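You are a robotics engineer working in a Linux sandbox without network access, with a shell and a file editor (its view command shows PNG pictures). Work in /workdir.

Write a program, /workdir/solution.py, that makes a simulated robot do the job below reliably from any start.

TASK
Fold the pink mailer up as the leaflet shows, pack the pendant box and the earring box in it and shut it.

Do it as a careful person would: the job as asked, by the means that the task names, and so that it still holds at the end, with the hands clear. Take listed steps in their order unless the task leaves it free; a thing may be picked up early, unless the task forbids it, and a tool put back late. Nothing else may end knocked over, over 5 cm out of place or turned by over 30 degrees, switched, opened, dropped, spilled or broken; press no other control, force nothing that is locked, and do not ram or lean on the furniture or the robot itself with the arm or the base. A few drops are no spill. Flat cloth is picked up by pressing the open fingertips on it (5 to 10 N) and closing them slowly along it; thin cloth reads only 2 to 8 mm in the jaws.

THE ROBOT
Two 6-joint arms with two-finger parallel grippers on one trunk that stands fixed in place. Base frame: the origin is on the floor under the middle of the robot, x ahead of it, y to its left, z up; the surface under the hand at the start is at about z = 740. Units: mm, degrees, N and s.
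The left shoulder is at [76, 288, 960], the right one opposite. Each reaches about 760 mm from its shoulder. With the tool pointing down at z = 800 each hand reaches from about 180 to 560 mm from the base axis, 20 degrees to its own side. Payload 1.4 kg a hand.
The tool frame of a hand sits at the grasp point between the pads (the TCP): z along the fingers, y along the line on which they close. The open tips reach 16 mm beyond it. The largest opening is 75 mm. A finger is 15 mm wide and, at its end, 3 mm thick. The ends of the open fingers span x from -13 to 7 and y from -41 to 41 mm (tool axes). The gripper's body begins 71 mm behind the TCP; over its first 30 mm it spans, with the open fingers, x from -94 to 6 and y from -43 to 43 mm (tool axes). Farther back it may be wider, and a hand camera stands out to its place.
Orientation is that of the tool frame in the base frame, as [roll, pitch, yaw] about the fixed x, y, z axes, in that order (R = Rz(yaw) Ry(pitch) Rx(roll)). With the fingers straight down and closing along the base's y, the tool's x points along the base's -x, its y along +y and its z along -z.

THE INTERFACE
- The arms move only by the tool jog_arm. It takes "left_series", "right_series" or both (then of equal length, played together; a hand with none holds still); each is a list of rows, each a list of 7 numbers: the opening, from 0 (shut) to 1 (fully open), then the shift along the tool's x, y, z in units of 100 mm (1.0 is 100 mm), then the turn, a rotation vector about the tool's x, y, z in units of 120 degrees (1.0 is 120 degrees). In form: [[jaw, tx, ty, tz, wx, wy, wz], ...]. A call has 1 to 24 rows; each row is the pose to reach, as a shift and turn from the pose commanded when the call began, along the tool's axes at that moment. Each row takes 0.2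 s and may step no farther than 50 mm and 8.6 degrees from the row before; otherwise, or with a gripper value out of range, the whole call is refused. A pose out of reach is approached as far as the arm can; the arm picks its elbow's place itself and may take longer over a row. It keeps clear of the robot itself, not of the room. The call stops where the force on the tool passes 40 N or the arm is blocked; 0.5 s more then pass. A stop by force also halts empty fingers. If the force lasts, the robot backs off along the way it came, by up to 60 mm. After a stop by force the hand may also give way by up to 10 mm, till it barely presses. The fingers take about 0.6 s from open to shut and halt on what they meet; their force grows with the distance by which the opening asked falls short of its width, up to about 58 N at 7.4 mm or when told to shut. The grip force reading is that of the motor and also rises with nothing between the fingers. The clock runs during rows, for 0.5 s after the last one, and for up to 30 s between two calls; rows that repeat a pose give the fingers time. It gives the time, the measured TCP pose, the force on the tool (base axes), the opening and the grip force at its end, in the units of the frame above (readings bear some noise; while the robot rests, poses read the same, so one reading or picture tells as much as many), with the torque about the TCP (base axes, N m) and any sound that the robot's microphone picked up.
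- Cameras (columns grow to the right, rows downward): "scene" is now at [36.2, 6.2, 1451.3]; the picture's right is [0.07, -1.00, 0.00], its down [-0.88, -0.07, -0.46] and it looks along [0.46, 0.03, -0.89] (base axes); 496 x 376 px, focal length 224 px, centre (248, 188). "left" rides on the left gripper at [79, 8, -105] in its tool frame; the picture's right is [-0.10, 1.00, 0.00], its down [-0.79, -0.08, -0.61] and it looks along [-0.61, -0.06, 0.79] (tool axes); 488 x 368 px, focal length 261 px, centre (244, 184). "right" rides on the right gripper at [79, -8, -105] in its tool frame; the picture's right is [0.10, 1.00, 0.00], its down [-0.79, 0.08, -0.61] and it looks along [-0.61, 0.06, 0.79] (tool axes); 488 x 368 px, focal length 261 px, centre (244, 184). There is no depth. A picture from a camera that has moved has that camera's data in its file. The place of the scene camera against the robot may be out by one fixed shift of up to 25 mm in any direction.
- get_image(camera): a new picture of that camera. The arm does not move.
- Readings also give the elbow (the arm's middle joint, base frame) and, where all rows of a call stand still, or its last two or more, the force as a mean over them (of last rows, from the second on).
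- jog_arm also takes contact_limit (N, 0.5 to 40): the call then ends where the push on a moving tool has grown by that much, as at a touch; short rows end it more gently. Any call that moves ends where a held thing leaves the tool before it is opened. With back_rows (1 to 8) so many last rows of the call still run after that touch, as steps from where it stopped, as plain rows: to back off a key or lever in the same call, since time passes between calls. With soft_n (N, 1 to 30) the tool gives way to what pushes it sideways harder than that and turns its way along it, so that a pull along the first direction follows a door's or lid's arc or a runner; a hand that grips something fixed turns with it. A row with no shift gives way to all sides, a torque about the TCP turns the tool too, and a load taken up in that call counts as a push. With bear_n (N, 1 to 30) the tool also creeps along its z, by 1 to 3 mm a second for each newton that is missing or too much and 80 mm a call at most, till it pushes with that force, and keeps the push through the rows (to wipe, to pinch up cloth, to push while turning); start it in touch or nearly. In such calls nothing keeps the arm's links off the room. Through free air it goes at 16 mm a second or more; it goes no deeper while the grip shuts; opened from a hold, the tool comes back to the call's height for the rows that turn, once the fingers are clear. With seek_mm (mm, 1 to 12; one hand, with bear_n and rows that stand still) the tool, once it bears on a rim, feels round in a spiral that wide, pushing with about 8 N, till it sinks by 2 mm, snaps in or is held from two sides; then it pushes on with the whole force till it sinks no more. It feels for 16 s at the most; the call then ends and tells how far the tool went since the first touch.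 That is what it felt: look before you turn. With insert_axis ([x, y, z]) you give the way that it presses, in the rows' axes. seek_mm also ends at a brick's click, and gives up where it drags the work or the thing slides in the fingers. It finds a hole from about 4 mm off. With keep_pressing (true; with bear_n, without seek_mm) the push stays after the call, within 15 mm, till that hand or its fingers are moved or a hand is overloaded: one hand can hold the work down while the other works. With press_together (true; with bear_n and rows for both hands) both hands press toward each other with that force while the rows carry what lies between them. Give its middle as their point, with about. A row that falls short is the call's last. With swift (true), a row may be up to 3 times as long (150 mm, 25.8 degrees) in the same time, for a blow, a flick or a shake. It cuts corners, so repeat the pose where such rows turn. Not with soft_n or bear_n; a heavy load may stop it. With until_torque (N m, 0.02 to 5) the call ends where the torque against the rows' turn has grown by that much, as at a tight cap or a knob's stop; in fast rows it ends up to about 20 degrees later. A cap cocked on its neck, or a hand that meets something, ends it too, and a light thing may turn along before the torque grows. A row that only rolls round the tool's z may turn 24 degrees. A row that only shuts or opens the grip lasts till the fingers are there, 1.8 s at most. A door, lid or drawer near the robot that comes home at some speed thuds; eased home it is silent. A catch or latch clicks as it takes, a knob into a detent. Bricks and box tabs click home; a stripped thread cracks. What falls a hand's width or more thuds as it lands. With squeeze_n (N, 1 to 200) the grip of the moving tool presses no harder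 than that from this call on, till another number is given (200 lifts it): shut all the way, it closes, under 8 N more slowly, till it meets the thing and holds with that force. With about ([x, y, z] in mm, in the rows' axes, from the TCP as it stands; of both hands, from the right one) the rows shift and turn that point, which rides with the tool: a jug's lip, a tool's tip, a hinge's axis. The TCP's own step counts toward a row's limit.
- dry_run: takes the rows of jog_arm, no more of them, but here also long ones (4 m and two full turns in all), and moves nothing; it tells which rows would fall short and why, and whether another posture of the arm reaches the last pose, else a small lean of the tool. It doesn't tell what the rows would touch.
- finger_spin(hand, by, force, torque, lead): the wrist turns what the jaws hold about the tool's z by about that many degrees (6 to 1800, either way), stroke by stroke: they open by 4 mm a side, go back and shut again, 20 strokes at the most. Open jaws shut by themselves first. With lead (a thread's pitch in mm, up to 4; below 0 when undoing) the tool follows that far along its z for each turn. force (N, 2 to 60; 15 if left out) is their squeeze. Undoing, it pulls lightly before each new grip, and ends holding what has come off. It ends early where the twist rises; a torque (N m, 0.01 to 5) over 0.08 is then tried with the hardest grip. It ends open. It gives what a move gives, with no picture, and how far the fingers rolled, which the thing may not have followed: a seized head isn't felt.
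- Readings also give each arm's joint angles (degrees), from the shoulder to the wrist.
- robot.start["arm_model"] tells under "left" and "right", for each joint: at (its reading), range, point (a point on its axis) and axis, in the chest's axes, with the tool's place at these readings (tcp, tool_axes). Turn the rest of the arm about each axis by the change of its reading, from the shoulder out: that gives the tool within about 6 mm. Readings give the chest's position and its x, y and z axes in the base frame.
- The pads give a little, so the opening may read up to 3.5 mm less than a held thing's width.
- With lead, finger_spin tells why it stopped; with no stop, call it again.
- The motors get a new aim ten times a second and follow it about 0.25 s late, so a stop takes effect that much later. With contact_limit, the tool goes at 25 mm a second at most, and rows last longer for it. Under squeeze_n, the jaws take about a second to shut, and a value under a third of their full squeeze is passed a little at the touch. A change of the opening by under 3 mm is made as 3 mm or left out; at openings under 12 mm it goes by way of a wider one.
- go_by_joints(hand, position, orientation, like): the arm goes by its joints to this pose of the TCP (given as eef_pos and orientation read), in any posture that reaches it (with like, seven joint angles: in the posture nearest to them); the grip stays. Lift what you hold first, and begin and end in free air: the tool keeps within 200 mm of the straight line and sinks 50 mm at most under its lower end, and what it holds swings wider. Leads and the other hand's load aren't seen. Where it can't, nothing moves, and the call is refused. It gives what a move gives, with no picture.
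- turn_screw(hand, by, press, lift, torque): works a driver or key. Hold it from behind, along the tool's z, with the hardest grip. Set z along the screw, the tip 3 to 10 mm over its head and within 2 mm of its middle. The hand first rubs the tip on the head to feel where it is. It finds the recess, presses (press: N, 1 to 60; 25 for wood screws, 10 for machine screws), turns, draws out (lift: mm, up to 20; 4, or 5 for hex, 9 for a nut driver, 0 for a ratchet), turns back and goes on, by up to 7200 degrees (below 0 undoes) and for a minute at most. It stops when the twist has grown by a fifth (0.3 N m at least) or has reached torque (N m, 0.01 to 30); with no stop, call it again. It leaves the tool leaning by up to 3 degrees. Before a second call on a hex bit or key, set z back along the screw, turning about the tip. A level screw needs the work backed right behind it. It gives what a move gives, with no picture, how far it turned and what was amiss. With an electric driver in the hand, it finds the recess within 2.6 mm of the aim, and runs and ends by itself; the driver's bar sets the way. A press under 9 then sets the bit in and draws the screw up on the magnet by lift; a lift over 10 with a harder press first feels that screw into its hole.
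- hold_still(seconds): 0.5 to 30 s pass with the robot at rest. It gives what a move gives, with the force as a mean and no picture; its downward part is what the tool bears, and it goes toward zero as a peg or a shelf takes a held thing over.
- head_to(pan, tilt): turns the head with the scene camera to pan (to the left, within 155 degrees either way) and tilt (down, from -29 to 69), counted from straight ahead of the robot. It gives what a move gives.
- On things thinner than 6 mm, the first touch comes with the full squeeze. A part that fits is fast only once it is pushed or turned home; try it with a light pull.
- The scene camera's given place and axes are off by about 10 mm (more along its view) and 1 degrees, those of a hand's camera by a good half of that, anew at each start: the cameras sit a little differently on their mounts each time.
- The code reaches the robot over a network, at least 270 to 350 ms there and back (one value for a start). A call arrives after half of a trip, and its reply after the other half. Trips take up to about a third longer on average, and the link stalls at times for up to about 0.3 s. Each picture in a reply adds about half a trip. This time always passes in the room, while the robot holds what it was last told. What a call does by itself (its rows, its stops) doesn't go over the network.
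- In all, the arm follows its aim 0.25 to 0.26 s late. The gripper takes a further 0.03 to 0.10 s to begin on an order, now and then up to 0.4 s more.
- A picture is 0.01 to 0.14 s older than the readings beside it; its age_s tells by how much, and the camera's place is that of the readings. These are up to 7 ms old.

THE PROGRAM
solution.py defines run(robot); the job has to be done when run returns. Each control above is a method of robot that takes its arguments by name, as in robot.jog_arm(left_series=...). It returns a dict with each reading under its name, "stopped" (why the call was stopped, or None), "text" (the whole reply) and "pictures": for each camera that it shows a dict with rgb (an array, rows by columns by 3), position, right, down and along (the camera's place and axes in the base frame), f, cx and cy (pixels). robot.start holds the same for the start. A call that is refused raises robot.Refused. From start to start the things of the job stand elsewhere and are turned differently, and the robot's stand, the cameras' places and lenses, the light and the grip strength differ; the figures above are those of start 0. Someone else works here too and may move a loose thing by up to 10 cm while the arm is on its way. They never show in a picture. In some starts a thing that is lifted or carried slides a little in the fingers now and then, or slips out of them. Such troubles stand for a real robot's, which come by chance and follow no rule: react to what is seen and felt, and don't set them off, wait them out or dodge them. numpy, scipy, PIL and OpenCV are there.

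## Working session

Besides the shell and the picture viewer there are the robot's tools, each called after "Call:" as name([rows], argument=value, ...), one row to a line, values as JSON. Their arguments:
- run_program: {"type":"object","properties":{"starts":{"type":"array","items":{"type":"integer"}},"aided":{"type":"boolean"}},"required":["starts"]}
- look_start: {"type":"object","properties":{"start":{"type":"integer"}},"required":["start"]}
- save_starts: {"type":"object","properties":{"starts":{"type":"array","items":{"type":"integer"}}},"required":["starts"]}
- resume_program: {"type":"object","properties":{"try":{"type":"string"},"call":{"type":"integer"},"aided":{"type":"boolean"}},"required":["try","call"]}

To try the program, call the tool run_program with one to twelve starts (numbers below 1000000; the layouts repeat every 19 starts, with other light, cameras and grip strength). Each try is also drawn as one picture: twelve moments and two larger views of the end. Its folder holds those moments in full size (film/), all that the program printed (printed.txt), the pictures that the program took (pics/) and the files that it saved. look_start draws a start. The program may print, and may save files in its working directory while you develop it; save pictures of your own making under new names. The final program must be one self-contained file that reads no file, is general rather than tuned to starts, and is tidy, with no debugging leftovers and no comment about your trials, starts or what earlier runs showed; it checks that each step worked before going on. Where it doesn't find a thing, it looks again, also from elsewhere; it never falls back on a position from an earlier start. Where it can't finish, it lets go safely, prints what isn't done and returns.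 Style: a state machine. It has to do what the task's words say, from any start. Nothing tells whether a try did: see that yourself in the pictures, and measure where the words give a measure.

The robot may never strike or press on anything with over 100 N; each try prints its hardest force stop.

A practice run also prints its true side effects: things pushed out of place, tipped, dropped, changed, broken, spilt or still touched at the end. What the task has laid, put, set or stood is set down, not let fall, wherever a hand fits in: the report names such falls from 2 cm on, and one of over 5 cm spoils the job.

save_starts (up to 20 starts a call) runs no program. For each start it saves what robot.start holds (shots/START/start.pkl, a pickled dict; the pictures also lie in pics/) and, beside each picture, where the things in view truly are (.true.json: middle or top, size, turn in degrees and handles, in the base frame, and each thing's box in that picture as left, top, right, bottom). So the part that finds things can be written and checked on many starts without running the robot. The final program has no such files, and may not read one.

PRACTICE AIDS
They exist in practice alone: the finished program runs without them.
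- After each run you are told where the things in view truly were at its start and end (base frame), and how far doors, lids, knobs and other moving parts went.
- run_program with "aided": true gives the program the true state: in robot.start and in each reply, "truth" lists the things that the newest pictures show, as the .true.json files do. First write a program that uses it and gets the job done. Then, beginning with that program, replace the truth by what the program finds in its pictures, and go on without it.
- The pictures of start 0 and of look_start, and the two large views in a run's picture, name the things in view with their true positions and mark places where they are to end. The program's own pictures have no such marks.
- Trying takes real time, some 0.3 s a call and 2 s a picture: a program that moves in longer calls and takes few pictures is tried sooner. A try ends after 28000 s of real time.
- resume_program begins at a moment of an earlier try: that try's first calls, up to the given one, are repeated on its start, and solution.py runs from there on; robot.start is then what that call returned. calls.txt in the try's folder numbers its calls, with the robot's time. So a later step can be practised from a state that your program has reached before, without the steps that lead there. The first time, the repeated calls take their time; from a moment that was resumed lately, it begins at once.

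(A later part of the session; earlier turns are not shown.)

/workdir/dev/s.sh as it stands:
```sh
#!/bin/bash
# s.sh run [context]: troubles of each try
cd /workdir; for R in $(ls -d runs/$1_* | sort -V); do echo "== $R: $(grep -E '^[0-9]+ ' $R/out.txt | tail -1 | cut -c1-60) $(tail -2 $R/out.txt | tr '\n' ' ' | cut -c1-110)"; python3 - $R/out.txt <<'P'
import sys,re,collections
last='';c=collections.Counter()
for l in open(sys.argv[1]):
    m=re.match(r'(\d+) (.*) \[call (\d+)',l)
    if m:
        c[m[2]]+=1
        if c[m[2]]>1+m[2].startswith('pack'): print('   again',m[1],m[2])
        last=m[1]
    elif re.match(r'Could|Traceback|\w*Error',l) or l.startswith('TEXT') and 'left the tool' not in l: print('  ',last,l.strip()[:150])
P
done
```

Call:
run_program(starts=[1,3,4,5,8,10,12,16], aided=true)

```text
start 1: the program ran to its end; ended at 401 s after 142 calls; force stops 0; side effects: none; picture: runs/094_start1/film.png
truly, at the start (base frame, mm): pink mailer middle [397.0, 191.0, 741.0], turned -118.0 degrees; pendant box middle [495.0, -201.0, 757.0], turned 164.0 degrees; pink mailer inside top [400.0, 189.0, 743.0], turned -118.0 degrees; earring box middle [525.0, -101.0, 757.0], turned 164.0 degrees; pink mailer front wall middle [322.0, 232.0, 741.0], turned to 0.0 degrees (shut 90.0, open 0.0); pink mailer right front ear middle [271.0, 135.0, 741.0], turned to -0.0 degrees (shut 90.0, open 0.0); pink mailer right outer wall middle [340.0, 86.0, 741.0], turned to -0.0 degrees (shut 90.0, open 0.0); pink mailer left front ear middle [375.0, 327.0, 741.0], turned to -0.0 degrees (shut 90.0, open 0.0); pink mailer left outer wall middle [454.0, 297.0, 741.0], turned to -0.0 degrees (shut 90.0, open 0.0); pink mailer back wall middle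 [472.0, 151.0, 741.0], turned to -0.0 degrees (shut 90.0, open 0.0); pink mailer right wall top middle [323.0, 55.0, 741.0], turned to 0.0 degrees (shut 90.0, open 0.0); pink mailer right back ear middle [419.0, 56.0, 741.0], turned to 0.0 degrees (shut 90.0, open 0.0); pink mailer left wall top middle [470.0, 328.0, 741.0], turned to 0.0 degrees (shut 90.0, open 0.0); pink mailer right inner wall middle [307.0, 25.0, 741.0], turned to 0.0 degrees (shut 90.0, open 0.0); pink mailer left back ear middle [523.0, 247.0, 741.0], turned to 0.0 degrees (shut 90.0, open 0.0); pink mailer left inner wall middle [487.0, 358.0, 741.0], turned to 0.0 degrees (shut 90.0, open 0.0)
truly, at the end (base frame, mm): pink mailer middle [310.0, 186.0, 742.0], turned -92.0 degrees; pendant box middle [495.0, -201.0, 757.0], turned 164.0 degrees; pink mailer inside top [314.0, 186.0, 743.0], turned -92.0 degrees; pink mailer right outer wall middle [307.0, 66.0, 742.0], turned to -0.0 degrees (shut 90.0, open 0.0); pink mailer right back ear middle [391.0, 75.0, 742.0], turned to 0.1 degrees (shut 90.0, open 0.0); pink mailer right wall top middle [306.0, 32.0, 742.0], turned to 0.1 degrees (shut 90.0, open 0.0); pink mailer right inner wall middle [305.0, -3.0, 742.0], turned to 0.0 degrees (shut 90.0, open 0.0); pink mailer right front ear middle [223.0, 80.0, 742.0], turned to 0.0 degrees (shut 90.0, open 0.0); pink mailer back wall middle [396.0, 184.0, 742.0], turned to -0.0 degrees (shut 90.0, open 0.0); pink mailer right lid wing middle [477.0, 81.0, 742.0], turned to 0.1 degrees (shut 90.0, open 0.0); pink mailer front wall middle [225.0, 189.0, 742.0], turned to 0.0 degrees (shut 90.0, open 0.0); pink mailer lid middle [480.0, 181.0, 742.0], turned to 0.0 degrees (shut 90.0, open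 0.0); pink mailer left back ear middle [398.0, 292.0, 742.0], turned to 0.4 degrees (shut 90.0, open 0.0); pink mailer tuck flap middle [560.0, 179.0, 742.0], turned to 0.6 degrees (shut 90.0, open 0.0); pink mailer left outer wall middle [314.0, 306.0, 742.0], turned to 0.0 degrees (shut 90.0, open 0.0); pink mailer left lid wing middle [483.0, 281.0, 745.0], turned to 9.4 degrees (shut 90.0, open 0.0)
truly, parts that move: pink mailer front wall turns from 90 (shut) to 0 (open) degrees: 0 at the start, 0 to 0 on the way, 0 at the end; pink mailer right front ear turns from 90 (shut) to 0 (open) degrees: -0 at the start, -0 to -0 on the way, 0 at the end; pink mailer right outer wall turns from 90 (shut) to 0 (open) degrees: -0 at the start, -0 to -0 on the way, -0 at the end; pink mailer left front ear turns from 90 (shut) to 0 (open) degrees: -0 at the start, -0 to 0.1 on the way, 0.1 at the end; pink mailer left outer wall turns from 90 (shut) to 0 (open) degrees: -0 at the start, -0 to 0.2 on the way, 0 at the end; pink mailer back wall turns from 90 (shut) to 0 (open) degrees: -0 at the start, -0.1 to -0 on the way, -0 at the end; pink mailer right wall top turns from 90 (shut) to 0 (open) degrees: 0 at the start, 0 to 0.1 on the way, 0.1 at the end; pink mailer right back ear turns from 90 (shut) to 0 (open) degrees: 0 at the start, 0 to 0.1 on the way, 0.1 at the end

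start 3: the program ran to its end; ended at 1406 s after 575 calls; force stops 0; side effects: none; picture: runs/094_start3/film.png
truly, at the start (base frame, mm): pink mailer middle [364.0, 71.0, 741.0], turned -100.0 degrees; pendant box middle [474.0, -262.0, 757.0], turned -111.0 degrees; pink mailer inside top [368.0, 70.0, 743.0], turned -100.0 degrees; earring box middle [376.0, -224.0, 757.0], turned -111.0 degrees; pink mailer right inner wall middle [331.0, -116.0, 741.0], turned to 0.0 degrees (shut 90.0, open 0.0); order board middle [428.0, -244.0, 744.0], turned -111.0 degrees; pink mailer front wall middle [280.0, 85.0, 741.0], turned to 0.0 degrees (shut 90.0, open 0.0); pink mailer right wall top middle [337.0, -82.0, 741.0], turned to 0.0 degrees (shut 90.0, open 0.0); pink mailer right outer wall middle [343.0, -48.0, 741.0], turned to -0.0 degrees (shut 90.0, open 0.0); pink mailer right front ear middle [262.0, -22.0, 741.0], turned to -0.0 degrees (shut 90.0, open 0.0); pink mailer left front ear middle [300.0, 192.0, 741.0], turned to -0.0 degrees (shut 90.0, open 0.0); pink mailer right back ear middle [428.0, -51.0, 741.0], turned to 0.0 degrees (shut 90.0, open 0.0); pink mailer left outer wall middle [384.0, 189.0, 741.0], turned to -0.0 degrees (shut 90.0, open 0.0); pink mailer back wall middle [448.0, 56.0, 741.0], turned to -0.0 degrees (shut 90.0, open 0.0); pink mailer right lid wing middle [514.0, -57.0, 741.0], turned to 0.0 degrees (shut 90.0, open 0.0); pink mailer left wall top middle [390.0, 223.0, 741.0], turned to 0.0 degrees (shut 90.0, open 0.0)
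truly, at the end (base frame, mm): pink mailer left wall top middle [420.0, 195.0, 805.0], turned to 82.6 degrees (shut 90.0, open 0.0); order board middle [428.0, -244.0, 744.0], turned -111.0 degrees; pink mailer left outer wall middle [420.0, 198.0, 773.0], turned to 89.6 degrees (shut 90.0, open 0.0); pink mailer left inner wall middle [420.0, 191.0, 774.0], turned to 96.7 degrees (shut 90.0, open 0.0); pink mailer lid middle [423.0, 110.0, 802.0], turned to 91.3 degrees (shut 90.0, open 0.0); pink mailer front wall middle [368.0, 108.0, 773.0], turned to 89.3 degrees (shut 90.0, open 0.0); pink mailer right wall top middle [425.0, 25.0, 805.0], turned to 86.4 degrees (shut 90.0, open 0.0); pink mailer right inner wall middle [425.0, 29.0, 774.0], turned to 93.0 degrees (shut 90.0, open 0.0); pink mailer right outer wall middle [425.0, 21.0, 773.0], turned to 89.6 degrees (shut 90.0, open 0.0)
truly, parts that move: pink mailer right inner wall turns from 90 (shut) to 0 (open) degrees: 0 at the start, 0 to 108.9 on the way, 93 at the end; pink mailer front wall turns from 90 (shut) to 0 (open) degrees: 0 at the start, 0 to 89.9 on the way, 89.3 at the end; pink mailer right wall top turns from 90 (shut) to 0 (open) degrees: 0 at the start, -0.6 to 97.7 on the way, 86.4 at the end; pink mailer right outer wall turns from 90 (shut) to 0 (open) degrees: -0 at the start, -0.7 to 90.4 on the way, 89.6 at the end; pink mailer right front ear turns from 90 (shut) to 0 (open) degrees: -0 at the start, -0 to 159.7 on the way, 89.5 at the end; pink mailer left front ear turns from 90 (shut) to 0 (open) degrees: -0 at the start, -0 to 166.4 on the way, 89.5 at the end; pink mailer right back ear turns from 90 (shut) to 0 (open) degrees: 0 at the start, -39 to 162.5 on the way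, 89.5 at the end; pink mailer left outer wall turns from 90 (shut) to 0 (open) degrees: -0 at the start, -0 to 90.4 on the way, 89.6 at the end

start 4: the program ran to its end; ended at 942 s after 373 calls; force stops 0; side effects: mailer is still touched; mailer front is still touched; picture: runs/094_start4/film.png
truly, at the start (base frame, mm): pink mailer middle [424.0, -25.0, 741.0], turned -105.0 degrees; pendant box middle [517.0, -282.0, 757.0], turned -56.0 degrees; pink mailer inside top [428.0, -26.0, 743.0], turned -105.0 degrees; earring box middle [430.0, -341.0, 757.0], turned -56.0 degrees; pink mailer left inner wall middle [472.0, 158.0, 741.0], turned to 0.0 degrees (shut 90.0, open 0.0); pink mailer left front ear middle [370.0, 101.0, 741.0], turned to -0.0 degrees (shut 90.0, open 0.0); pink mailer left wall top middle [463.0, 125.0, 741.0], turned to 0.0 degrees (shut 90.0, open 0.0); pink mailer left outer wall middle [454.0, 91.0, 741.0], turned to -0.0 degrees (shut 90.0, open 0.0); order board middle [476.0, -310.0, 744.0], turned -56.0 degrees; pink mailer right inner wall middle [376.0, -208.0, 741.0], turned to 0.0 degrees (shut 90.0, open 0.0); pink mailer right wall top middle [384.0, -175.0, 741.0], turned to 0.0 degrees (shut 90.0, open 0.0); pink mailer front wall middle [341.0, -3.0, 741.0], turned to 0.0 degrees (shut 90.0, open 0.0)
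truly, at the end (base frame, mm): pink mailer middle [387.0, 192.0, 741.0], turned -90.0 degrees; pendant box middle [517.0, -282.0, 757.0], turned -56.0 degrees; pink mailer inside top [391.0, 192.0, 743.0], turned -90.0 degrees; earring box middle [430.0, -341.0, 757.0], turned -56.0 degrees; pink mailer front wall middle [332.0, 192.0, 773.0], turned to 87.3 degrees (shut 90.0, open 0.0); pink mailer left front ear middle [331.0, 301.0, 772.0], turned to 0.1 degrees (shut 90.0, open 0.0); pink mailer left outer wall middle [386.0, 312.0, 742.0], turned to 0.2 degrees (shut 90.0, open 0.0); pink mailer back wall middle [444.0, 193.0, 773.0], turned to 84.7 degrees (shut 90.0, open 0.0); pink mailer right lid wing middle [453.0, 92.0, 857.0], turned to 0.0 degrees (shut 90.0, open 0.0); pink mailer left back ear middle [449.0, 300.0, 771.0], turned to -15.2 degrees (shut 90.0, open 0.0); pink mailer right wall top middle [388.0, 107.0, 806.0], turned to 69.4 degrees (shut 90.0, open 0.0); pink mailer tuck flap middle [461.0, 193.0, 936.0], turned to 0.2 degrees (shut 90.0, open 0.0); pink mailer right front ear middle [356.0, 107.0, 773.0], turned to 89.5 degrees (shut 90.0, open 0.0); pink mailer right inner wall middle [388.0, 111.0, 776.0], turned to 108.8 degrees (shut 90.0, open 0.0); pink mailer left inner wall middle [386.0, 381.0, 742.0], turned to -0.1 degrees (shut 90.0, open 0.0); pink mailer lid middle [453.0, 193.0, 856.0], turned to -0.9 degrees (shut 90.0, open 0.0)
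truly, parts that move: pink mailer left inner wall turns from 90 (shut) to 0 (open) degrees: 0 at the start, -0.1 to 0 on the way, -0.1 at the end; pink mailer left front ear turns from 90 (shut) to 0 (open) degrees: -0 at the start, -0 to 0.2 on the way, 0.1 at the end; pink mailer left wall top turns from 90 (shut) to 0 (open) degrees: 0 at the start, 0 to 0 on the way, -0 at the end; pink mailer left outer wall turns from 90 (shut) to 0 (open) degrees: -0 at the start, -0 to 0.8 on the way, 0.2 at the end; pink mailer right inner wall turns from 90 (shut) to 0 (open) degrees: 0 at the start, 0 to 110.6 on the way, 108.8 at the end; pink mailer right wall top turns from 90 (shut) to 0 (open) degrees: 0 at the start, -0.6 to 93.5 on the way, 69.4 at the end; pink mailer front wall turns from 90 (shut) to 0 (open) degrees: 0 at the start, 0 to 89.8 on the way, 87.3 at the end; pink mailer right outer wall turns from 90 (shut) to 0 (open) degrees: -0 at the start, -0.7 to 90.4 on the way, 89.8 at the end

start 5: the program ran to its end; ended at 329 s after 135 calls; force stops 0; side effects: none; picture: runs/094_start5/film.png
truly, at the start (base frame, mm): pink mailer middle [367.0, 188.0, 741.0], turned -124.0 degrees; pendant box middle [294.0, -219.0, 757.0], turned 175.0 degrees; pink mailer inside top [370.0, 186.0, 743.0], turned -124.0 degrees; earring box middle [304.0, -114.0, 757.0], turned 175.0 degrees; pink mailer front wall middle [296.0, 235.0, 741.0], turned to 0.0 degrees (shut 90.0, open 0.0); pink mailer right front ear middle [237.0, 144.0, 741.0], turned to -0.0 degrees (shut 90.0, open 0.0); pink mailer right outer wall middle [300.0, 88.0, 741.0], turned to -0.0 degrees (shut 90.0, open 0.0); order board middle [299.0, -169.0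, 744.0], turned 175.0 degrees; pink mailer right wall top middle [281.0, 59.0, 741.0], turned to 0.0 degrees (shut 90.0, open 0.0); pink mailer right inner wall middle [262.0, 31.0, 741.0], turned to 0.0 degrees (shut 90.0, open 0.0); pink mailer left front ear middle [358.0, 325.0, 741.0], turned to -0.0 degrees (shut 90.0, open 0.0); pink mailer back wall middle [438.0, 140.0, 741.0], turned to -0.0 degrees (shut 90.0, open 0.0); pink mailer right back ear middle [377.0, 51.0, 741.0], turned to 0.0 degrees (shut 90.0, open 0.0); pink mailer left outer wall middle [434.0, 288.0, 741.0], turned to -0.0 degrees (shut 90.0, open 0.0); pink mailer left wall top middle [453.0, 317.0, 741.0], turned to 0.0 degrees (shut 90.0, open 0.0); pink mailer left back ear middle [497.0, 232.0, 741.0], turned to 0.0 degrees (shut 90.0, open 0.0)
truly, at the end (base frame, mm): pink mailer middle [327.0, 184.0, 742.0], turned -92.0 degrees; pendant box middle [294.0, -219.0, 757.0], turned 175.0 degrees; pink mailer inside top [331.0, 183.0, 743.0], turned -92.0 degrees; earring box middle [304.0, -114.0, 757.0], turned 175.0 degrees; pink mailer right front ear middle [239.0, 78.0, 742.0], turned to 0.0 degrees (shut 90.0, open 0.0); pink mailer right outer wall middle [323.0, 64.0, 742.0], turned to 0.0 degrees (shut 90.0, open 0.0); pink mailer right wall top middle [322.0, 29.0, 742.0], turned to -0.0 degrees (shut 90.0, open 0.0); pink mailer front wall middle [242.0, 187.0, 742.0], turned to 0.0 degrees (shut 90.0, open 0.0); pink mailer back wall middle [412.0, 181.0, 742.0], turned to -0.0 degrees (shut 90.0, open 0.0); pink mailer lid middle [496.0, 178.0, 742.0], turned to 0.0 degrees (shut 90.0, open 0.0); pink mailer right inner wall middle [320.0, -5.0, 742.0], turned to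 -0.0 degrees (shut 90.0, open 0.0); pink mailer right back ear middle [407.0, 72.0, 742.0], turned to 0.1 degrees (shut 90.0, open 0.0); pink mailer right lid wing middle [493.0, 78.0, 742.0], turned to 0.1 degrees (shut 90.0, open 0.0); pink mailer left lid wing middle [500.0, 278.0, 745.0], turned to 9.2 degrees (shut 90.0, open 0.0); pink mailer left back ear middle [415.0, 289.0, 742.0], turned to 0.2 degrees (shut 90.0, open 0.0); pink mailer tuck flap middle [576.0, 175.0, 742.0], turned to 0.3 degrees (shut 90.0, open 0.0)
truly, parts that move: pink mailer front wall turns from 90 (shut) to 0 (open) degrees: 0 at the start, 0 to 0 on the way, 0 at the end; pink mailer right front ear turns from 90 (shut) to 0 (open) degrees: -0 at the start, -0 to -0 on the way, 0 at the end; pink mailer right outer wall turns from 90 (shut) to 0 (open) degrees: -0 at the start, -0 to -0 on the way, 0 at the end; pink mailer right wall top turns from 90 (shut) to 0 (open) degrees: 0 at the start, 0 to 0 on the way, -0 at the end; pink mailer right inner wall turns from 90 (shut) to 0 (open) degrees: 0 at the start, 0 to 0 on the way, -0 at the end; pink mailer left front ear turns from 90 (shut) to 0 (open) degrees: -0 at the start, -0 to -0 on the way, 0 at the end; pink mailer back wall turns from 90 (shut) to 0 (open) degrees: -0 at the start, -0.1 to -0 on the way, -0 at the end; pink mailer right back ear turns from 90 (shut) to 0 (open) degrees: 0 at the start, 0 to 0.1 on the way, 0.1 at the end

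start 8: the program ran to its end; ended at 923 s after 362 calls; force stops 0; side effects: mailer is still touched; mailer front is still touched; picture: runs/094_start8/film.png
truly, at the start (base frame, mm): pink mailer middle [382.0, 155.0, 741.0], turned -53.0 degrees; pendant box middle [494.0, -193.0, 757.0], turned -119.0 degrees; pink mailer inside top [385.0, 158.0, 743.0], turned -53.0 degrees; earring box middle [403.0, -142.0, 757.0], turned -119.0 degrees; pink mailer front wall middle [314.0, 104.0, 741.0], turned to 0.0 degrees (shut 90.0, open 0.0); pink mailer left front ear middle [249.0, 192.0, 741.0], turned to -0.0 degrees (shut 90.0, open 0.0); pink mailer left outer wall middle [310.0, 251.0, 741.0], turned to -0.0 degrees (shut 90.0, open 0.0); pink mailer right front ear middle [380.0, 18.0, 741.0], turned to -0.0 degrees (shut 90.0, open 0.0); pink mailer left wall top middle [289.0, 279.0, 741.0], turned to 0.0 degrees (shut 90.0, open 0.0); pink mailer back wall middle [450.0, 207.0, 741.0], turned to -0.0 degrees (shut 90.0, open 0.0); pink mailer right outer wall middle [454.0, 59.0, 741.0], turned to -0.0 degrees (shut 90.0, open 0.0); pink mailer left inner wall middle [268.0, 306.0, 741.0], turned to 0.0 degrees (shut 90.0, open 0.0); pink mailer left back ear middle [384.0, 293.0, 741.0], turned to 0.0 degrees (shut 90.0, open 0.0); pink mailer right wall top middle [475.0, 31.0, 741.0], turned to 0.0 degrees (shut 90.0, open 0.0); pink mailer right back ear middle [514.0, 119.0, 741.0], turned to 0.0 degrees (shut 90.0, open 0.0); pink mailer right inner wall middle [495.0, 4.0, 741.0], turned to 0.0 degrees (shut 90.0, open 0.0)
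truly, at the end (base frame, mm): pink mailer middle [381.0, 193.0, 741.0], turned -92.0 degrees; pendant box middle [494.0, -193.0, 757.0], turned -119.0 degrees; pink mailer inside top [385.0, 193.0, 743.0], turned -92.0 degrees; earring box middle [403.0, -142.0, 757.0], turned -119.0 degrees; pink mailer front wall middle [326.0, 196.0, 773.0], turned to 86.9 degrees (shut 90.0, open 0.0); pink mailer left front ear middle [330.0, 304.0, 772.0], turned to -0.4 degrees (shut 90.0, open 0.0); pink mailer left outer wall middle [386.0, 313.0, 742.0], turned to 0.2 degrees (shut 90.0, open 0.0); pink mailer back wall middle [438.0, 191.0, 773.0], turned to 84.4 degrees (shut 90.0, open 0.0); pink mailer right lid wing middle [443.0, 91.0, 857.0], turned to 0.0 degrees (shut 90.0, open 0.0); pink mailer left back ear middle [449.0, 299.0, 771.0], turned to -14.6 degrees (shut 90.0, open 0.0); pink mailer right inner wall middle [377.0, 98.0, 803.0], turned to 65.8 degrees (shut 90.0, open 0.0); pink mailer right front ear middle [346.0, 107.0, 773.0], turned to 84.0 degrees (shut 90.0, open 0.0); pink mailer right wall top middle [376.0, 67.0, 794.0], turned to 52.0 degrees (shut 90.0, open 0.0); pink mailer left inner wall middle [389.0, 382.0, 742.0], turned to -0.0 degrees (shut 90.0, open 0.0); pink mailer tuck flap middle [456.0, 190.0, 936.0], turned to 0.2 degrees (shut 90.0, open 0.0); pink mailer left lid wing middle [445.0, 290.0, 857.0], turned to 16.7 degrees (shut 90.0, open 0.0)
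truly, parts that move: pink mailer front wall turns from 90 (shut) to 0 (open) degrees: 0 at the start, 0 to 89.7 on the way, 86.9 at the end; pink mailer left front ear turns from 90 (shut) to 0 (open) degrees: -0 at the start, -0.6 to 0.1 on the way, -0.4 at the end; pink mailer left outer wall turns from 90 (shut) to 0 (open) degrees: -0 at the start, -0 to 2.4 on the way, 0.2 at the end; pink mailer right front ear turns from 90 (shut) to 0 (open) degrees: -0 at the start, -0 to 159.4 on the way, 84 at the end; pink mailer left wall top turns from 90 (shut) to 0 (open) degrees: 0 at the start, 0 to 0.1 on the way, -0 at the end; pink mailer back wall turns from 90 (shut) to 0 (open) degrees: -0 at the start, -0.1 to 149.7 on the way, 84.4 at the end; pink mailer right outer wall turns from 90 (shut) to 0 (open) degrees: -0 at the start, -0.7 to 90.4 on the way, 51.5 at the end; pink mailer left inner wall turns from 90 (shut) to 0 (open) degrees: 0 at the start, 0 to 0.1 on the way, -0 at the end

start 10: the program ran to its end; ended at 910 s after 368 calls; force stops 0; side effects: mailer is still touched; mailer front is still touched; picture: runs/094_start10/film.png
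truly, at the start (base frame, mm): pink mailer middle [434.0, 232.0, 741.0], turned -92.0 degrees; pendant box middle [509.0, -93.0, 757.0], turned -23.0 degrees; pink mailer inside top [438.0, 232.0, 743.0], turned -92.0 degrees; earring box middle [468.0, -189.0, 757.0], turned -23.0 degrees; pink mailer right front ear middle [347.0, 126.0, 741.0], turned to -0.0 degrees (shut 90.0, open 0.0); pink mailer front wall middle [349.0, 234.0, 741.0], turned to 0.0 degrees (shut 90.0, open 0.0); pink mailer right outer wall middle [430.0, 112.0, 741.0], turned to -0.0 degrees (shut 90.0, open 0.0); pink mailer right wall top middle [429.0, 77.0, 741.0], turned to 0.0 degrees (shut 90.0, open 0.0); pink mailer left front ear middle [354.0, 343.0, 741.0], turned to -0.0 degrees (shut 90.0, open 0.0); pink mailer right inner wall middle [428.0, 43.0, 741.0], turned to 0.0 degrees (shut 90.0, open 0.0); pink mailer right back ear middle [515.0, 120.0, 741.0], turned to 0.0 degrees (shut 90.0, open 0.0); pink mailer left outer wall middle [438.0, 352.0, 741.0], turned to -0.0 degrees (shut 90.0, open 0.0); pink mailer back wall middle [520.0, 229.0, 741.0], turned to -0.0 degrees (shut 90.0, open 0.0); pink mailer left wall top middle [439.0, 386.0, 741.0], turned to 0.0 degrees (shut 90.0, open 0.0); pink mailer left back ear middle [522.0, 338.0, 741.0], turned to 0.0 degrees (shut 90.0, open 0.0); pink mailer left inner wall middle [440.0, 421.0, 741.0], turned to 0.0 degrees (shut 90.0, open 0.0)
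truly, at the end (base frame, mm): pink mailer middle [388.0, 204.0, 741.0], turned -91.0 degrees; pendant box middle [509.0, -93.0, 757.0], turned -23.0 degrees; pink mailer inside top [392.0, 203.0, 743.0], turned -91.0 degrees; earring box middle [468.0, -189.0, 757.0], turned -23.0 degrees; pink mailer front wall middle [332.0, 204.0, 773.0], turned to 86.1 degrees (shut 90.0, open 0.0); pink mailer left front ear middle [333.0, 313.0, 771.0], turned to -0.2 degrees (shut 90.0, open 0.0); pink mailer left outer wall middle [389.0, 324.0, 742.0], turned to 0.1 degrees (shut 90.0, open 0.0); pink mailer back wall middle [444.0, 203.0, 773.0], turned to 85.6 degrees (shut 90.0, open 0.0); pink mailer right lid wing middle [450.0, 102.0, 857.0], turned to -0.2 degrees (shut 90.0, open 0.0); pink mailer right wall top middle [387.0, 118.0, 806.0], turned to 69.4 degrees (shut 90.0, open 0.0); pink mailer left back ear middle [454.0, 310.0, 771.0], turned to -20.4 degrees (shut 90.0, open 0.0); pink mailer tuck flap middle [458.0, 203.0, 936.0], turned to 0.2 degrees (shut 90.0, open 0.0); pink mailer right front ear middle [354.0, 119.0, 773.0], turned to 89.5 degrees (shut 90.0, open 0.0); pink mailer right inner wall middle [387.0, 122.0, 776.0], turned to 109.1 degrees (shut 90.0, open 0.0); pink mailer lid middle [451.0, 203.0, 857.0], turned to -0.7 degrees (shut 90.0, open 0.0); pink mailer left inner wall middle [390.0, 393.0, 742.0], turned to 0.0 degrees (shut 90.0, open 0.0)
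truly, parts that move: pink mailer right front ear turns from 90 (shut) to 0 (open) degrees: -0 at the start, -0 to 164.9 on the way, 89.5 at the end; pink mailer front wall turns from 90 (shut) to 0 (open) degrees: 0 at the start, 0 to 89.7 on the way, 86.1 at the end; pink mailer right outer wall turns from 90 (shut) to 0 (open) degrees: -0 at the start, -0.7 to 90.4 on the way, 89.8 at the end; pink mailer right wall top turns from 90 (shut) to 0 (open) degrees: 0 at the start, -0.6 to 97.3 on the way, 69.4 at the end; pink mailer left front ear turns from 90 (shut) to 0 (open) degrees: -0 at the start, -0.3 to 0.2 on the way, -0.2 at the end; pink mailer right inner wall turns from 90 (shut) to 0 (open) degrees: 0 at the start, 0 to 111.5 on the way, 109.1 at the end; pink mailer right back ear turns from 90 (shut) to 0 (open) degrees: 0 at the start, -38.6 to 165.6 on the way, 89.5 at the end; pink mailer left outer wall turns from 90 (shut) to 0 (open) degrees: -0 at the start, -0 to 1.5 on the way, 0.1 at the end

start 12: the program ran to its end; ended at 734 s after 286 calls; force stops 0; side effects: none; picture: runs/094_start12/film.png
truly, at the start (base frame, mm): pink mailer middle [290.0, 248.0, 741.0], turned -66.0 degrees; pendant box middle [371.0, -163.0, 757.0], turned -172.0 degrees; pink mailer inside top [293.0, 249.0, 743.0], turned -66.0 degrees; earring box middle [357.0, -59.0, 757.0], turned -172.0 degrees; pink mailer back wall middle [368.0, 282.0, 741.0], turned to -0.0 degrees (shut 90.0, open 0.0); pink mailer front wall middle [212.0, 213.0, 741.0], turned to 0.0 degrees (shut 90.0, open 0.0); order board middle [364.0, -114.0, 744.0], turned -172.0 degrees; pink mailer left outer wall middle [242.0, 358.0, 741.0], turned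 to -0.0 degrees (shut 90.0, open 0.0); pink mailer right outer wall middle [338.0, 138.0, 741.0], turned to -0.0 degrees (shut 90.0, open 0.0); pink mailer left back ear middle [323.0, 381.0, 741.0], turned to 0.0 degrees (shut 90.0, open 0.0); pink mailer right back ear middle [410.0, 182.0, 741.0], turned to 0.0 degrees (shut 90.0, open 0.0); pink mailer right inner wall middle [365.0, 74.0, 741.0], turned to 0.0 degrees (shut 90.0, open 0.0); pink mailer left front ear middle [169.0, 314.0, 741.0], turned to -0.0 degrees (shut 90.0, open 0.0); pink mailer right front ear middle [256.0, 114.0, 741.0], turned to -0.0 degrees (shut 90.0, open 0.0); pink mailer left wall top middle [228.0, 390.0, 741.0], turned to 0.0 degrees (shut 90.0, open 0.0); pink mailer lid middle [445.0, 315.0, 741.0], turned to -0.0 degrees (shut 90.0, open 0.0)
truly, at the end (base frame, mm): pink mailer middle [406.0, 248.0, 741.0], turned -90.0 degrees; pendant box middle [371.0, -163.0, 757.0], turned -172.0 degrees; pink mailer inside top [410.0, 248.0, 743.0], turned -90.0 degrees; earring box middle [357.0, -59.0, 757.0], turned -172.0 degrees; pink mailer tuck flap middle [487.0, 248.0, 935.0], turned to 0.2 degrees (shut 90.0, open 0.0); pink mailer left lid wing middle [469.0, 346.0, 857.0], turned to 20.9 degrees (shut 90.0, open 0.0); pink mailer lid middle [476.0, 248.0, 856.0], turned to 0.7 degrees (shut 90.0, open 0.0); pink mailer front wall middle [329.0, 249.0, 762.0], turned to 41.7 degrees (shut 90.0, open 0.0); pink mailer left front ear middle [330.0, 357.0, 761.0], turned to -1.2 degrees (shut 90.0, open 0.0); pink mailer back wall middle [465.0, 248.0, 773.0], turned to 81.6 degrees (shut 90.0, open 0.0); pink mailer left back ear middle [470.0, 356.0, 771.0], turned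 to -10.6 degrees (shut 90.0, open 0.0); pink mailer right lid wing middle [476.0, 147.0, 856.0], turned to 0.0 degrees (shut 90.0, open 0.0); pink mailer left outer wall middle [407.0, 368.0, 742.0], turned to 0.5 degrees (shut 90.0, open 0.0); pink mailer left wall top middle [407.0, 403.0, 742.0], turned to -0.0 degrees (shut 90.0, open 0.0); pink mailer right front ear middle [334.0, 142.0, 768.0], turned to 21.1 degrees (shut 90.0, open 0.0); pink mailer left inner wall middle [407.0, 437.0, 742.0], turned to -0.0 degrees (shut 90.0, open 0.0)
truly, parts that move: pink mailer back wall turns from 90 (shut) to 0 (open) degrees: -0 at the start, -0.1 to 147.8 on the way, 81.6 at the end; pink mailer front wall turns from 90 (shut) to 0 (open) degrees: 0 at the start, 0 to 81 on the way, 41.7 at the end; pink mailer left outer wall turns from 90 (shut) to 0 (open) degrees: -0 at the start, -0 to 2.4 on the way, 0.5 at the end; pink mailer right outer wall turns from 90 (shut) to 0 (open) degrees: -0 at the start, -0.7 to 0.1 on the way, 0 at the end; pink mailer left back ear turns from 90 (shut) to 0 (open) degrees: 0 at the start, -23 to 0.4 on the way, -10.6 at the end; pink mailer right back ear turns from 90 (shut) to 0 (open) degrees: 0 at the start, -23 to 0.6 on the way, -10.6 at the end; pink mailer right inner wall turns from 90 (shut) to 0 (open) degrees: 0 at the start, -0.1 to 0.8 on the way, -0 at the end; pink mailer left front ear turns from 90 (shut) to 0 (open) degrees: -0 at the start, -1.3 to 0.2 on the way, -1.2 at the end

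start 16: the program ran to its end; ended at 1406 s after 574 calls; force stops 0; side effects: none; picture: runs/094_start16/film.png
truly, at the start (base frame, mm): pink mailer middle [289.0, 53.0, 741.0], turned -71.0 degrees; pendant box middle [388.0, -245.0, 757.0], turned 135.0 degrees; pink mailer inside top [293.0, 55.0, 743.0], turned -71.0 degrees; earring box middle [462.0, -171.0, 757.0], turned 135.0 degrees; pink mailer back wall middle [370.0, 81.0, 741.0], turned to -0.0 degrees (shut 90.0, open 0.0); order board middle [423.0, -210.0, 744.0], turned 135.0 degrees; pink mailer left back ear middle [333.0, 184.0, 741.0], turned to 0.0 degrees (shut 90.0, open 0.0); pink mailer left outer wall middle [250.0, 167.0, 741.0], turned to -0.0 degrees (shut 90.0, open 0.0); pink mailer right inner wall middle [351.0, -125.0, 741.0], turned to 0.0 degrees (shut 90.0, open 0.0); pink mailer front wall middle [209.0, 25.0, 741.0], turned to 0.0 degrees (shut 90.0, open 0.0); pink mailer left wall top middle [239.0, 200.0, 741.0], turned to 0.0 degrees (shut 90.0, open 0.0); pink mailer right wall top middle [340.0, -93.0, 741.0], turned to 0.0 degrees (shut 90.0, open 0.0); pink mailer lid middle [450.0, 109.0, 741.0], turned to -0.0 degrees (shut 90.0, open 0.0); pink mailer left front ear middle [174.0, 128.0, 741.0], turned to -0.0 degrees (shut 90.0, open 0.0); pink mailer right back ear middle [405.0, -22.0, 741.0], turned to 0.0 degrees (shut 90.0, open 0.0); pink mailer left lid wing middle [417.0, 204.0, 741.0], turned to 0.0 degrees (shut 90.0, open 0.0)
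truly, at the end (base frame, mm): pink mailer left wall top middle [418.0, 202.0, 805.0], turned to 85.7 degrees (shut 90.0, open 0.0); pink mailer left front ear middle [388.0, 200.0, 772.0], turned to 89.5 degrees (shut 90.0, open 0.0); pink mailer left outer wall middle [418.0, 205.0, 773.0], turned to 89.6 degrees (shut 90.0, open 0.0); pink mailer left inner wall middle [418.0, 198.0, 774.0], turned to 93.6 degrees (shut 90.0, open 0.0); pink mailer left lid wing middle [420.0, 191.0, 779.0], turned to 96.0 degrees (shut 90.0, open 0.0); order board middle [423.0, -210.0, 744.0], turned 135.0 degrees; pink mailer lid middle [422.0, 117.0, 802.0], turned to 91.3 degrees (shut 90.0, open 0.0); pink mailer front wall middle [368.0, 114.0, 773.0], turned to 89.4 degrees (shut 90.0, open 0.0); pink mailer tuck flap middle [371.0, 114.0, 772.0], turned to 88.3 degrees (shut 90.0, open 0.0); pink mailer back wall middle [475.0, 119.0, 773.0], turned to 91.0 degrees (shut 90.0, open 0.0); pink mailer right wall top middle [426.0, 31.0, 805.0], turned to 86.4 degrees (shut 90.0, open 0.0); pink mailer right inner wall middle [426.0, 35.0, 774.0], turned to 92.9 degrees (shut 90.0, open 0.0); pink mailer right outer wall middle [426.0, 28.0, 773.0], turned to 89.6 degrees (shut 90.0, open 0.0)
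truly, parts that move: pink mailer back wall turns from 90 (shut) to 0 (open) degrees: -0 at the start, -0.1 to 150.9 on the way, 91 at the end; pink mailer left back ear turns from 90 (shut) to 0 (open) degrees: 0 at the start, -32.7 to 172 on the way, 89.5 at the end; pink mailer left outer wall turns from 90 (shut) to 0 (open) degrees: -0 at the start, -0 to 90.4 on the way, 89.6 at the end; pink mailer right inner wall turns from 90 (shut) to 0 (open) degrees: 0 at the start, 0 to 106 on the way, 92.9 at the end; pink mailer front wall turns from 90 (shut) to 0 (open) degrees: 0 at the start, 0 to 89.8 on the way, 89.4 at the end; pink mailer left wall top turns from 90 (shut) to 0 (open) degrees: 0 at the start, 0 to 99 on the way, 85.7 at the end; pink mailer right wall top turns from 90 (shut) to 0 (open) degrees: 0 at the start, -0.7 to 91.1 on the way, 86.4 at the end; pink mailer lid turns from 90 (shut) to 0 (open) degrees: -0 at the start, -23.1 to 91.5 on the way, 91.3 at the end
```

```bash
cd /workdir; dev/s.sh 094
```

```text
== runs/094_start1: 5 lift the back wall [call 123 t 332 cpu 32] STOPPED END cpu 62 wall 230 calls 142 
   4 TEXT 111 ['right hand out of reach, approached as far as the arm can: row 2 (row 2: the arm would meet the other arm; short by 7.0 mm and 0.0 degrees)
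   4 Could not lift the back wall: an arm stopped: it fell short of its aim.
   4 TEXT 114 ['left hand out of reach, approached as far as the arm can: row 1 (row 1: the arm would meet the other arm; short by 11.0 mm and 1.0 degrees)
   4 TEXT 115 ['right hand out of reach, approached as far as the arm can: row 1 (row 1: the arm would meet the other arm; short by 5.0 mm and 1.0 degrees)
   again 5 lift the back wall
   5 TEXT 125 ['right hand out of reach, approached as far as the arm can: row 22 (row 22: the arm would meet the other arm; short by 9.0 mm and 3.0 degree
   5 Could not lift the back wall: an arm stopped: it fell short of its aim.
   5 TEXT 131 ['right hand out of reach, approached as far as the arm can: row 5 (row 5: the arm would meet the other arm; short by 11.0 mm and 0.0 degrees
   5 Could not see how the mailer stands: the right hand finds no free way.
   5 TEXT 138 ['right hand out of reach, approached as far as the arm can: row 5 (row 5: the arm would meet the other arm; short by 8.0 mm and 0.0 degrees)
   5 TEXT 141 ["right hand out of reach, approached as far as the arm can: row 4 (row 4: the arm would meet the robot's body; short by 4.0 mm and 1.0 degre
   5 Could not see how the mailer stands: an arm stopped: it fell short of its aim.
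== runs/094_start3: 39 stand clear [call 574 t 1401 cpu 87] The mailer is folded, packed and shut. END cpu 87 wall 782 calls 575 
== runs/094_start4: 18 roll the right wall [call 373 t 942 cpu 63] STOPPED END cpu 62 wall 521 calls 373 
   15 Could not roll the right wall: the tabs of the right wall have not clicked.
   again 16 roll the right wall
   16 Could not roll the right wall: the tabs of the right wall have not clicked.
   again 17 roll the right wall
   17 Could not roll the right wall: the tabs of the right wall have not clicked.
   again 18 roll the right wall
== runs/094_start5: 4 lift the back wall [call 103 t 279 cpu 30] STOPPED END cpu 32 wall 176 calls 135 
   4 TEXT 105 ['right hand out of reach, approached as far as the arm can: row 23 (row 23: the arm would meet the other arm; short by 3.0 mm and 2.0 degree
   4 Could not lift the back wall: an arm stopped: it fell short of its aim.
   4 TEXT 108 ['left hand out of reach, approached as far as the arm can: row 1 (row 1: the arm would meet the other arm; short by 13.0 mm and 1.0 degrees)
   4 TEXT 113 ['right hand out of reach, approached as far as the arm can: row 2 (row 2: the arm would meet the other arm; short by 3.0 mm and 0.0 degrees)
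   4 Could not see how the mailer stands: an arm stopped: it fell short of its aim.
   4 TEXT 119 ['right hand out of reach, approached as far as the arm can: row 3 (row 3: the arm would meet the other arm; short by 5.0 mm and 0.0 degrees)
   4 TEXT 121 ['right hand out of reach, approached as far as the arm can: row 3 (row 3: the arm would meet the other arm; short by 8.0 mm and 4.0 degrees)
   4 Could not see how the mailer stands: an arm stopped: it fell short of its aim.
   4 TEXT 124 ['left hand out of reach, approached as far as the arm can: row 7 (row 7: the arm would meet the other arm; short by 6.0 mm and 0.0 degrees)'
   4 TEXT 127 ['right hand out of reach, approached as far as the arm can: row 3 (row 3: the arm would meet the other arm; short by 10.0 mm and 0.0 degrees
   4 TEXT 129 ['right hand out of reach, approached as far as the arm can: row 1 (row 1: the arm would meet the other arm; short by 6.0 mm and 2.0 degrees)
   4 Could not see how the mailer stands: an arm stopped: it fell short of its aim.
   4 TEXT 134 ['right hand out of reach, approached as far as the arm can: row 1 (row 1: the arm would meet the other arm; short by 12.0 mm and 1.0 degrees
== runs/094_start8: 17 roll the right wall [call 336 t 871 cpu 62] STOPPED END cpu 63 wall 519 calls 362 
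   15 Could not roll the right wall: the tabs of the right wall have not clicked.
   again 16 roll the right wall
   16 Could not roll the right wall: the tabs of the right wall have not clicked.
   again 17 roll the right wall
   17 Could not roll the right wall: the tabs of the right wall have not clicked.
   17 Could not see how the mailer stands: the mailer does not look as expected.
== runs/094_start10: 18 roll the right wall [call 368 t 909 cpu 62] STOPPED END cpu 62 wall 517 calls 368 
   15 Could not roll the right wall: the tabs of the right wall have not clicked.
   again 16 roll the right wall
   16 Could not roll the right wall: the tabs of the right wall have not clicked.
   again 17 roll the right wall
   17 Could not roll the right wall: the tabs of the right wall have not clicked.
   again 18 roll the right wall
== runs/094_start12: 15 move the mailer to work on the right wall [call 286 t 733 STOPPED END cpu 55 wall 363 calls 286 
   again 3 move the mailer to work on the back wall
   again 8 move the mailer to work on the front wall
   again 13 move the mailer to work on the right wall
   again 14 move the mailer to work on the right wall
   again 15 move the mailer to work on the right wall
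== runs/094_start16: 39 stand clear [call 573 t 1401 cpu 86] The mailer is folded, packed and shut. END cpu 85 wall 799 calls 574 
```

```bash
cd /workdir; sed -n '/^15 /,$p' runs/094_start4/out.txt | cut -c1-170; echo; sed -n '/^15 /,$p' runs/094_start8/out.txt | cut -c1-170;  for s in 3 16; do grep -A7 "roll the" runs/094_start$s/out.txt | cut -c1-150; done
```

```text
15 roll the right wall [call 291 t 782 cpu 58]
plan r cost [0 0 0 2 5 7 5 5 7] lean 30 to 180 cam -180
glance 0.000/46 at [375. 196. -0.] off [3. 3.3 -0.2]
grip r 18.0
grip r 8.5
!! ['latch']
Could not roll the right wall: the tabs of the right wall have not clicked.
relocate 0.158/20 at [375. 196. -0.] off [2.8 3.6 -0.3]
look 0.000/66 0.000/83 at [377. 194. 0.] off [4.4 1.6 -0.2] fw=87 bw=83 lbe=-16 lw=17 rfe=84(90) rbe=90 row=88 rwt=94(70) riw=93(109)
16 roll the right wall [call 317 t 837 cpu 60]
plan r cost [4 5 6] lean 30 to 180 cam -180
grip r 8.8
grip r 8.5
!! ['latch']
Could not roll the right wall: the tabs of the right wall have not clicked.
relocate 0.011/13 at [375. 194. -0.] off [2.8 2.2 -0.2]
look 0.000/42 0.000/81 at [376. 194. -0.] off [3.5 1.4 -0.4] fw=88 bw=83 lbe=-16 lw=17 rfe=84(90) rbe=90 row=87 rwt=88(69) riw=90(109)
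17 roll the right wall [call 344 t 888 cpu 61]
plan r cost [3 6 6] lean 30 to 180 cam -180
grip r 9.2
grip r 8.5
resync r [0.1 0.7 -1. 0.7 -0.1 0.3]
!! ['latch']
Could not roll the right wall: the tabs of the right wall have not clicked.
relocate 0.014/13 at [375. 194. -0.] off [2.2 2.1 -0.4]
resync r [-0.3 -0.4 1. -0.4 -0.1 -0.7]
look 0.000/40 0.000/81 at [376. 193. -0.] off [3.1 1.3 -0.5] fw=88 bw=83 lbe=-16 lw=17 rfe=84(90) rbe=90 row=88 rwt=88(69) riw=91(109)
18 roll the right wall [call 373 t 942 cpu 63]
STOPPED
END cpu 62 wall 521 calls 373

15 roll the right wall [call 288 t 769 cpu 58]
plan r cost [0 0 0 1 5 6 4 5 6] lean 30 to 180 cam -180
grip r 17.6
grip r 8.5
!! ['latch']
Could not roll the right wall: the tabs of the right wall have not clicked.
relocate 0.183/20 at [371. 194. -2.] off [-1.5 1.5 0.5]
look 0.000/62 0.000/55 at [374. 194. -2.] off [1. 1.1 -0.2] fw=87 bw=85 lbe=-15 lw=17 rfe=83(90) rbe=88 row=90 rwt=94(69) riw=93(109)
16 roll the right wall [call 311 t 823 cpu 60]
plan r cost [4 6 6] lean 30 to 180 cam -180
grip r 8.8
grip r 8.6
!! ['latch']
Could not roll the right wall: the tabs of the right wall have not clicked.
relocate 0.000/12 at [373. 193. -2.] off [0.3 0.5 0.2]
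look 0.000/39 0.000/72 at [374. 193. -3.] off [1.8 0.4 -0.3] fw=88 bw=83 lbe=-16 lw=17 rfe=84(90) rbe=88 row=86(90) rwt=94(69) riw=92(109)
17 roll the right wall [call 336 t 871 cpu 62]
plan r cost [3 6 6] lean 30 to 180 cam -180
grip r 8.8
grip r 8.5
!! ['latch']
Could not roll the right wall: the tabs of the right wall have not clicked.
relocate 0.111/17 at [373. 194. -2.] off [0.2 0.9 0.3]
look 0.053/47 0.026/40 0.040/83 at [373. 193. -2.] off [0.6 0.4 -0.1] fw=88 bw=83 lbe=-17 lw=17 rfe=84 rbe=88 row=83 rwt=105(52) riw=106(66)
!! ['inspect', 'look', 'look']
Could not see how the mailer stands: the mailer does not look as expected.
relocate 0.011/27 at [373. 193. -2.] off [0.5 0.4 -0.1]
STOPPED
END cpu 63 wall 519 calls 362
15 roll the right wall [call 293 t 776 cpu 58]
plan r cost [0 0 0 1 5 6 4 5 6] lean 30 to 180 cam -180
grip r 17.3
grip r 8.9
SOUND 308 heard: click, click {}
look 0.000/55 0.000/51 at [374. 195. -1.] off [1. -0.1 0.1] fw=87 bw=88 lbe=-21 lw=16 rfe=85(90) rbe=89 row=85 rwt=90(85) riw=90(94)
16 hold the right wall [call 312 t 821 cpu 58]
plan r cost [2] lean 20 to 180 cam -180
--
22 roll the left wall [call 377 t 970 cpu 70]
plan l cost [0 0 0 0 5 6 2 3 7] lean 30 to 180 cam -180
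glance 0.000/47 at [376. 106. 0.] off [1.1 -5.3 0.1]
grip l 21.6
grip l 8.6
SOUND 394 heard: click, click {}
resync l [0.7 -0.2 -0. -0.3 0.8 0.5]
look 0.000/46 at [376. 110. 1.] off [1. -2. 1.] fw=89 bw=88 lfe=88 lbe=95 lw=-3 low=86 lwt=90(82) liw=90
15 roll the right wall [call 282 t 753 cpu 56]
plan r cost [0 0 0 1 5 6 4 5 6] lean 30 to 180 cam -180
grip r 17.3
grip r 9.9
resync r [0.2 -0.4 1. -0.8 0.2 0.3]
SOUND 298 heard: click, click {}
look 0.000/54 at [365. 189. -2.] off [2.7 -1.6 -0.4] fw=90 bw=88 lbe=-18 lw=17 rfe=84(90) rbe=86 row=85 rwt=90(81) riw=90(98)
16 hold the right wall [call 300 t 794 cpu 57]
--
22 roll the left wall [call 365 t 949 cpu 68]
plan l cost [0 0 0 0 7 5 2 2 9] lean 30 to 180 cam -180
glance 0.000/39 at [376. 108. 0.] off [1.7 -5.6 0.1]
grip l 21.8
grip l 11.2
SOUND 377 heard: click, click {}
look 0.000/64 at [374. 109. 0.] off [-0.1 -3.7 0.1] fw=93(89) bw=87 lfe=90 lbe=96 lw=-4 low=89 lwt=90(85) liw=90
23 move the mailer to work on the lid [call 382 t 992 cpu 69]
```

```bash
cd /workdir; sed -n '/^4 /,/Could/p' runs/094_start1/out.txt | cut -c1-260;  sed -n '/^4 /,/Could/p' runs/094_start5/out.txt | cut -c1-260; sed -n '/^11 /,$p' runs/094_start12/out.txt | cut -c1-170; grep cal runs/094_start12/out.txt | head -3 | cut -c1-250
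```

```text
4 lift the back wall [call 106 t 291 cpu 29]
plan l cost [0 0 0 0 0 0 0 0 0 0 0] lean 62 to 120 cam -175
plan r cost [14] lean 12 to -140 cam -89
TEXT 111 ['right hand out of reach, approached as far as the arm can: row 2 (row 2: the arm would meet the other arm; short by 7.0 mm and 0.0 degrees)']
right q [66. 63. 0. 55. 51. 93. -26.] from [65. 62. 55. 53. 93. -26.] to [66. 64. 56. 50. 93. -26.] at [295.2, 148.0, 773.1] F [1.0, 1.8, 1.2] rows 2
!! ['lift_back_wall', 'lift', 'pin', 'approach', 'move', 'jog']
Could not lift the back wall: an arm stopped: it fell short of its aim.
4 lift the back wall [call 103 t 279 cpu 30]
plan l cost [0 0 0 0 0 0 0 0 0 0 0] lean 62 to 120 cam -175
plan r cost [14] lean 12 to -120 cam -74
TEXT 105 ['right hand out of reach, approached as far as the arm can: row 23 (row 23: the arm would meet the other arm; short by 3.0 mm and 2.0 degrees)']
right q [65. 49. 0. 77. 33. 92. -43.] from [45. 16. 120. 17. 76. -60.] to [65. 54. 68. 41. 92. -39.] at [307.7, 146.2, 806.8] F [-2.2, -7.6, 0.9] rows 24
!! ['lift_back_wall', 'lift', 'pin', 'approach', 'travel', 'swing', 'jog', 'jog']
Could not lift the back wall: an arm stopped: it fell short of its aim.
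11 crease the back wall [call 223 t 568 cpu 45]
plan l cost [11 13 3 1 0 0 0 0 0 1 2] lean 24 to 20 cam 133
plan r cost [22] lean 24 to -80 cam 167
resync r [0.3 -1.1 1.5 -0.4 0.2 0.3]
pin at [ 10. -143.]
resync l [-0.4 -0.8 1.3 -0.4 -0.4 -0.3]
look 0.000/48 0.000/113 at [338. 246. 4.] off [1.9 -0.5 -0.1] fw=42 bw=85 lbe=-11 lw=20 rfe=22 rbe=-11
12 move the mailer to work on the right wall [call 249 t 639 cpu 52]
plan l cost [0] lean 11 to 90 cam 180
plan r cost [4] lean 15 to -132 cam 180
look 0.000/104 at [397. 245. 1.] off [0.5 0.9 0.1] fw=41 bw=82 lbe=-11 lw=20 rfe=22 rbe=-11
13 move the mailer to work on the right wall [call 262 t 675 cpu 53]
plan l cost [0] lean 11 to 90 cam 180
plan r cost [6] lean 11 to -90 cam 180
resync r [0.3 0.9 -1. 0. 0.1 0.3]
look 0.000/70 0.000/96 at [398. 244. 0.] off [0.7 0.7 -0.3] fw=40 bw=82 lbe=-11 lw=22 rfe=22 rbe=-11
14 move the mailer to work on the right wall [call 274 t 705 cpu 54]
plan l cost [0] lean 11 to 90 cam 180
plan r cost [7] lean 11 to -90 cam 180
resync r [-0.3 -0.4 1.2 -0.6 -0.4 -0.3]
look 0.000/70 0.000/86 at [398. 245. 0.] off [0.5 -0.2 -0.5] fw=41 bw=81 lbe=-11 lw=22 rfe=22 rbe=-11
15 move the mailer to work on the right wall [call 286 t 733 cpu 56]
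STOPPED
END cpu 55 wall 363 calls 286
1 survey the table [call 0 t 0 cpu 1]
cal 281.2 243.8 24.6 gauge [-8.7 -3.4 1.1] worst 2.8 edge 182.0 {'board': array([363., -116., 9.]), 'pendant box': array([369., -166., 8.]), 'earring box': array([354., -62., 99.])} leaflet 613.0
2 move the mailer to work on the back wall [call 72 t 195 cpu 27]
```

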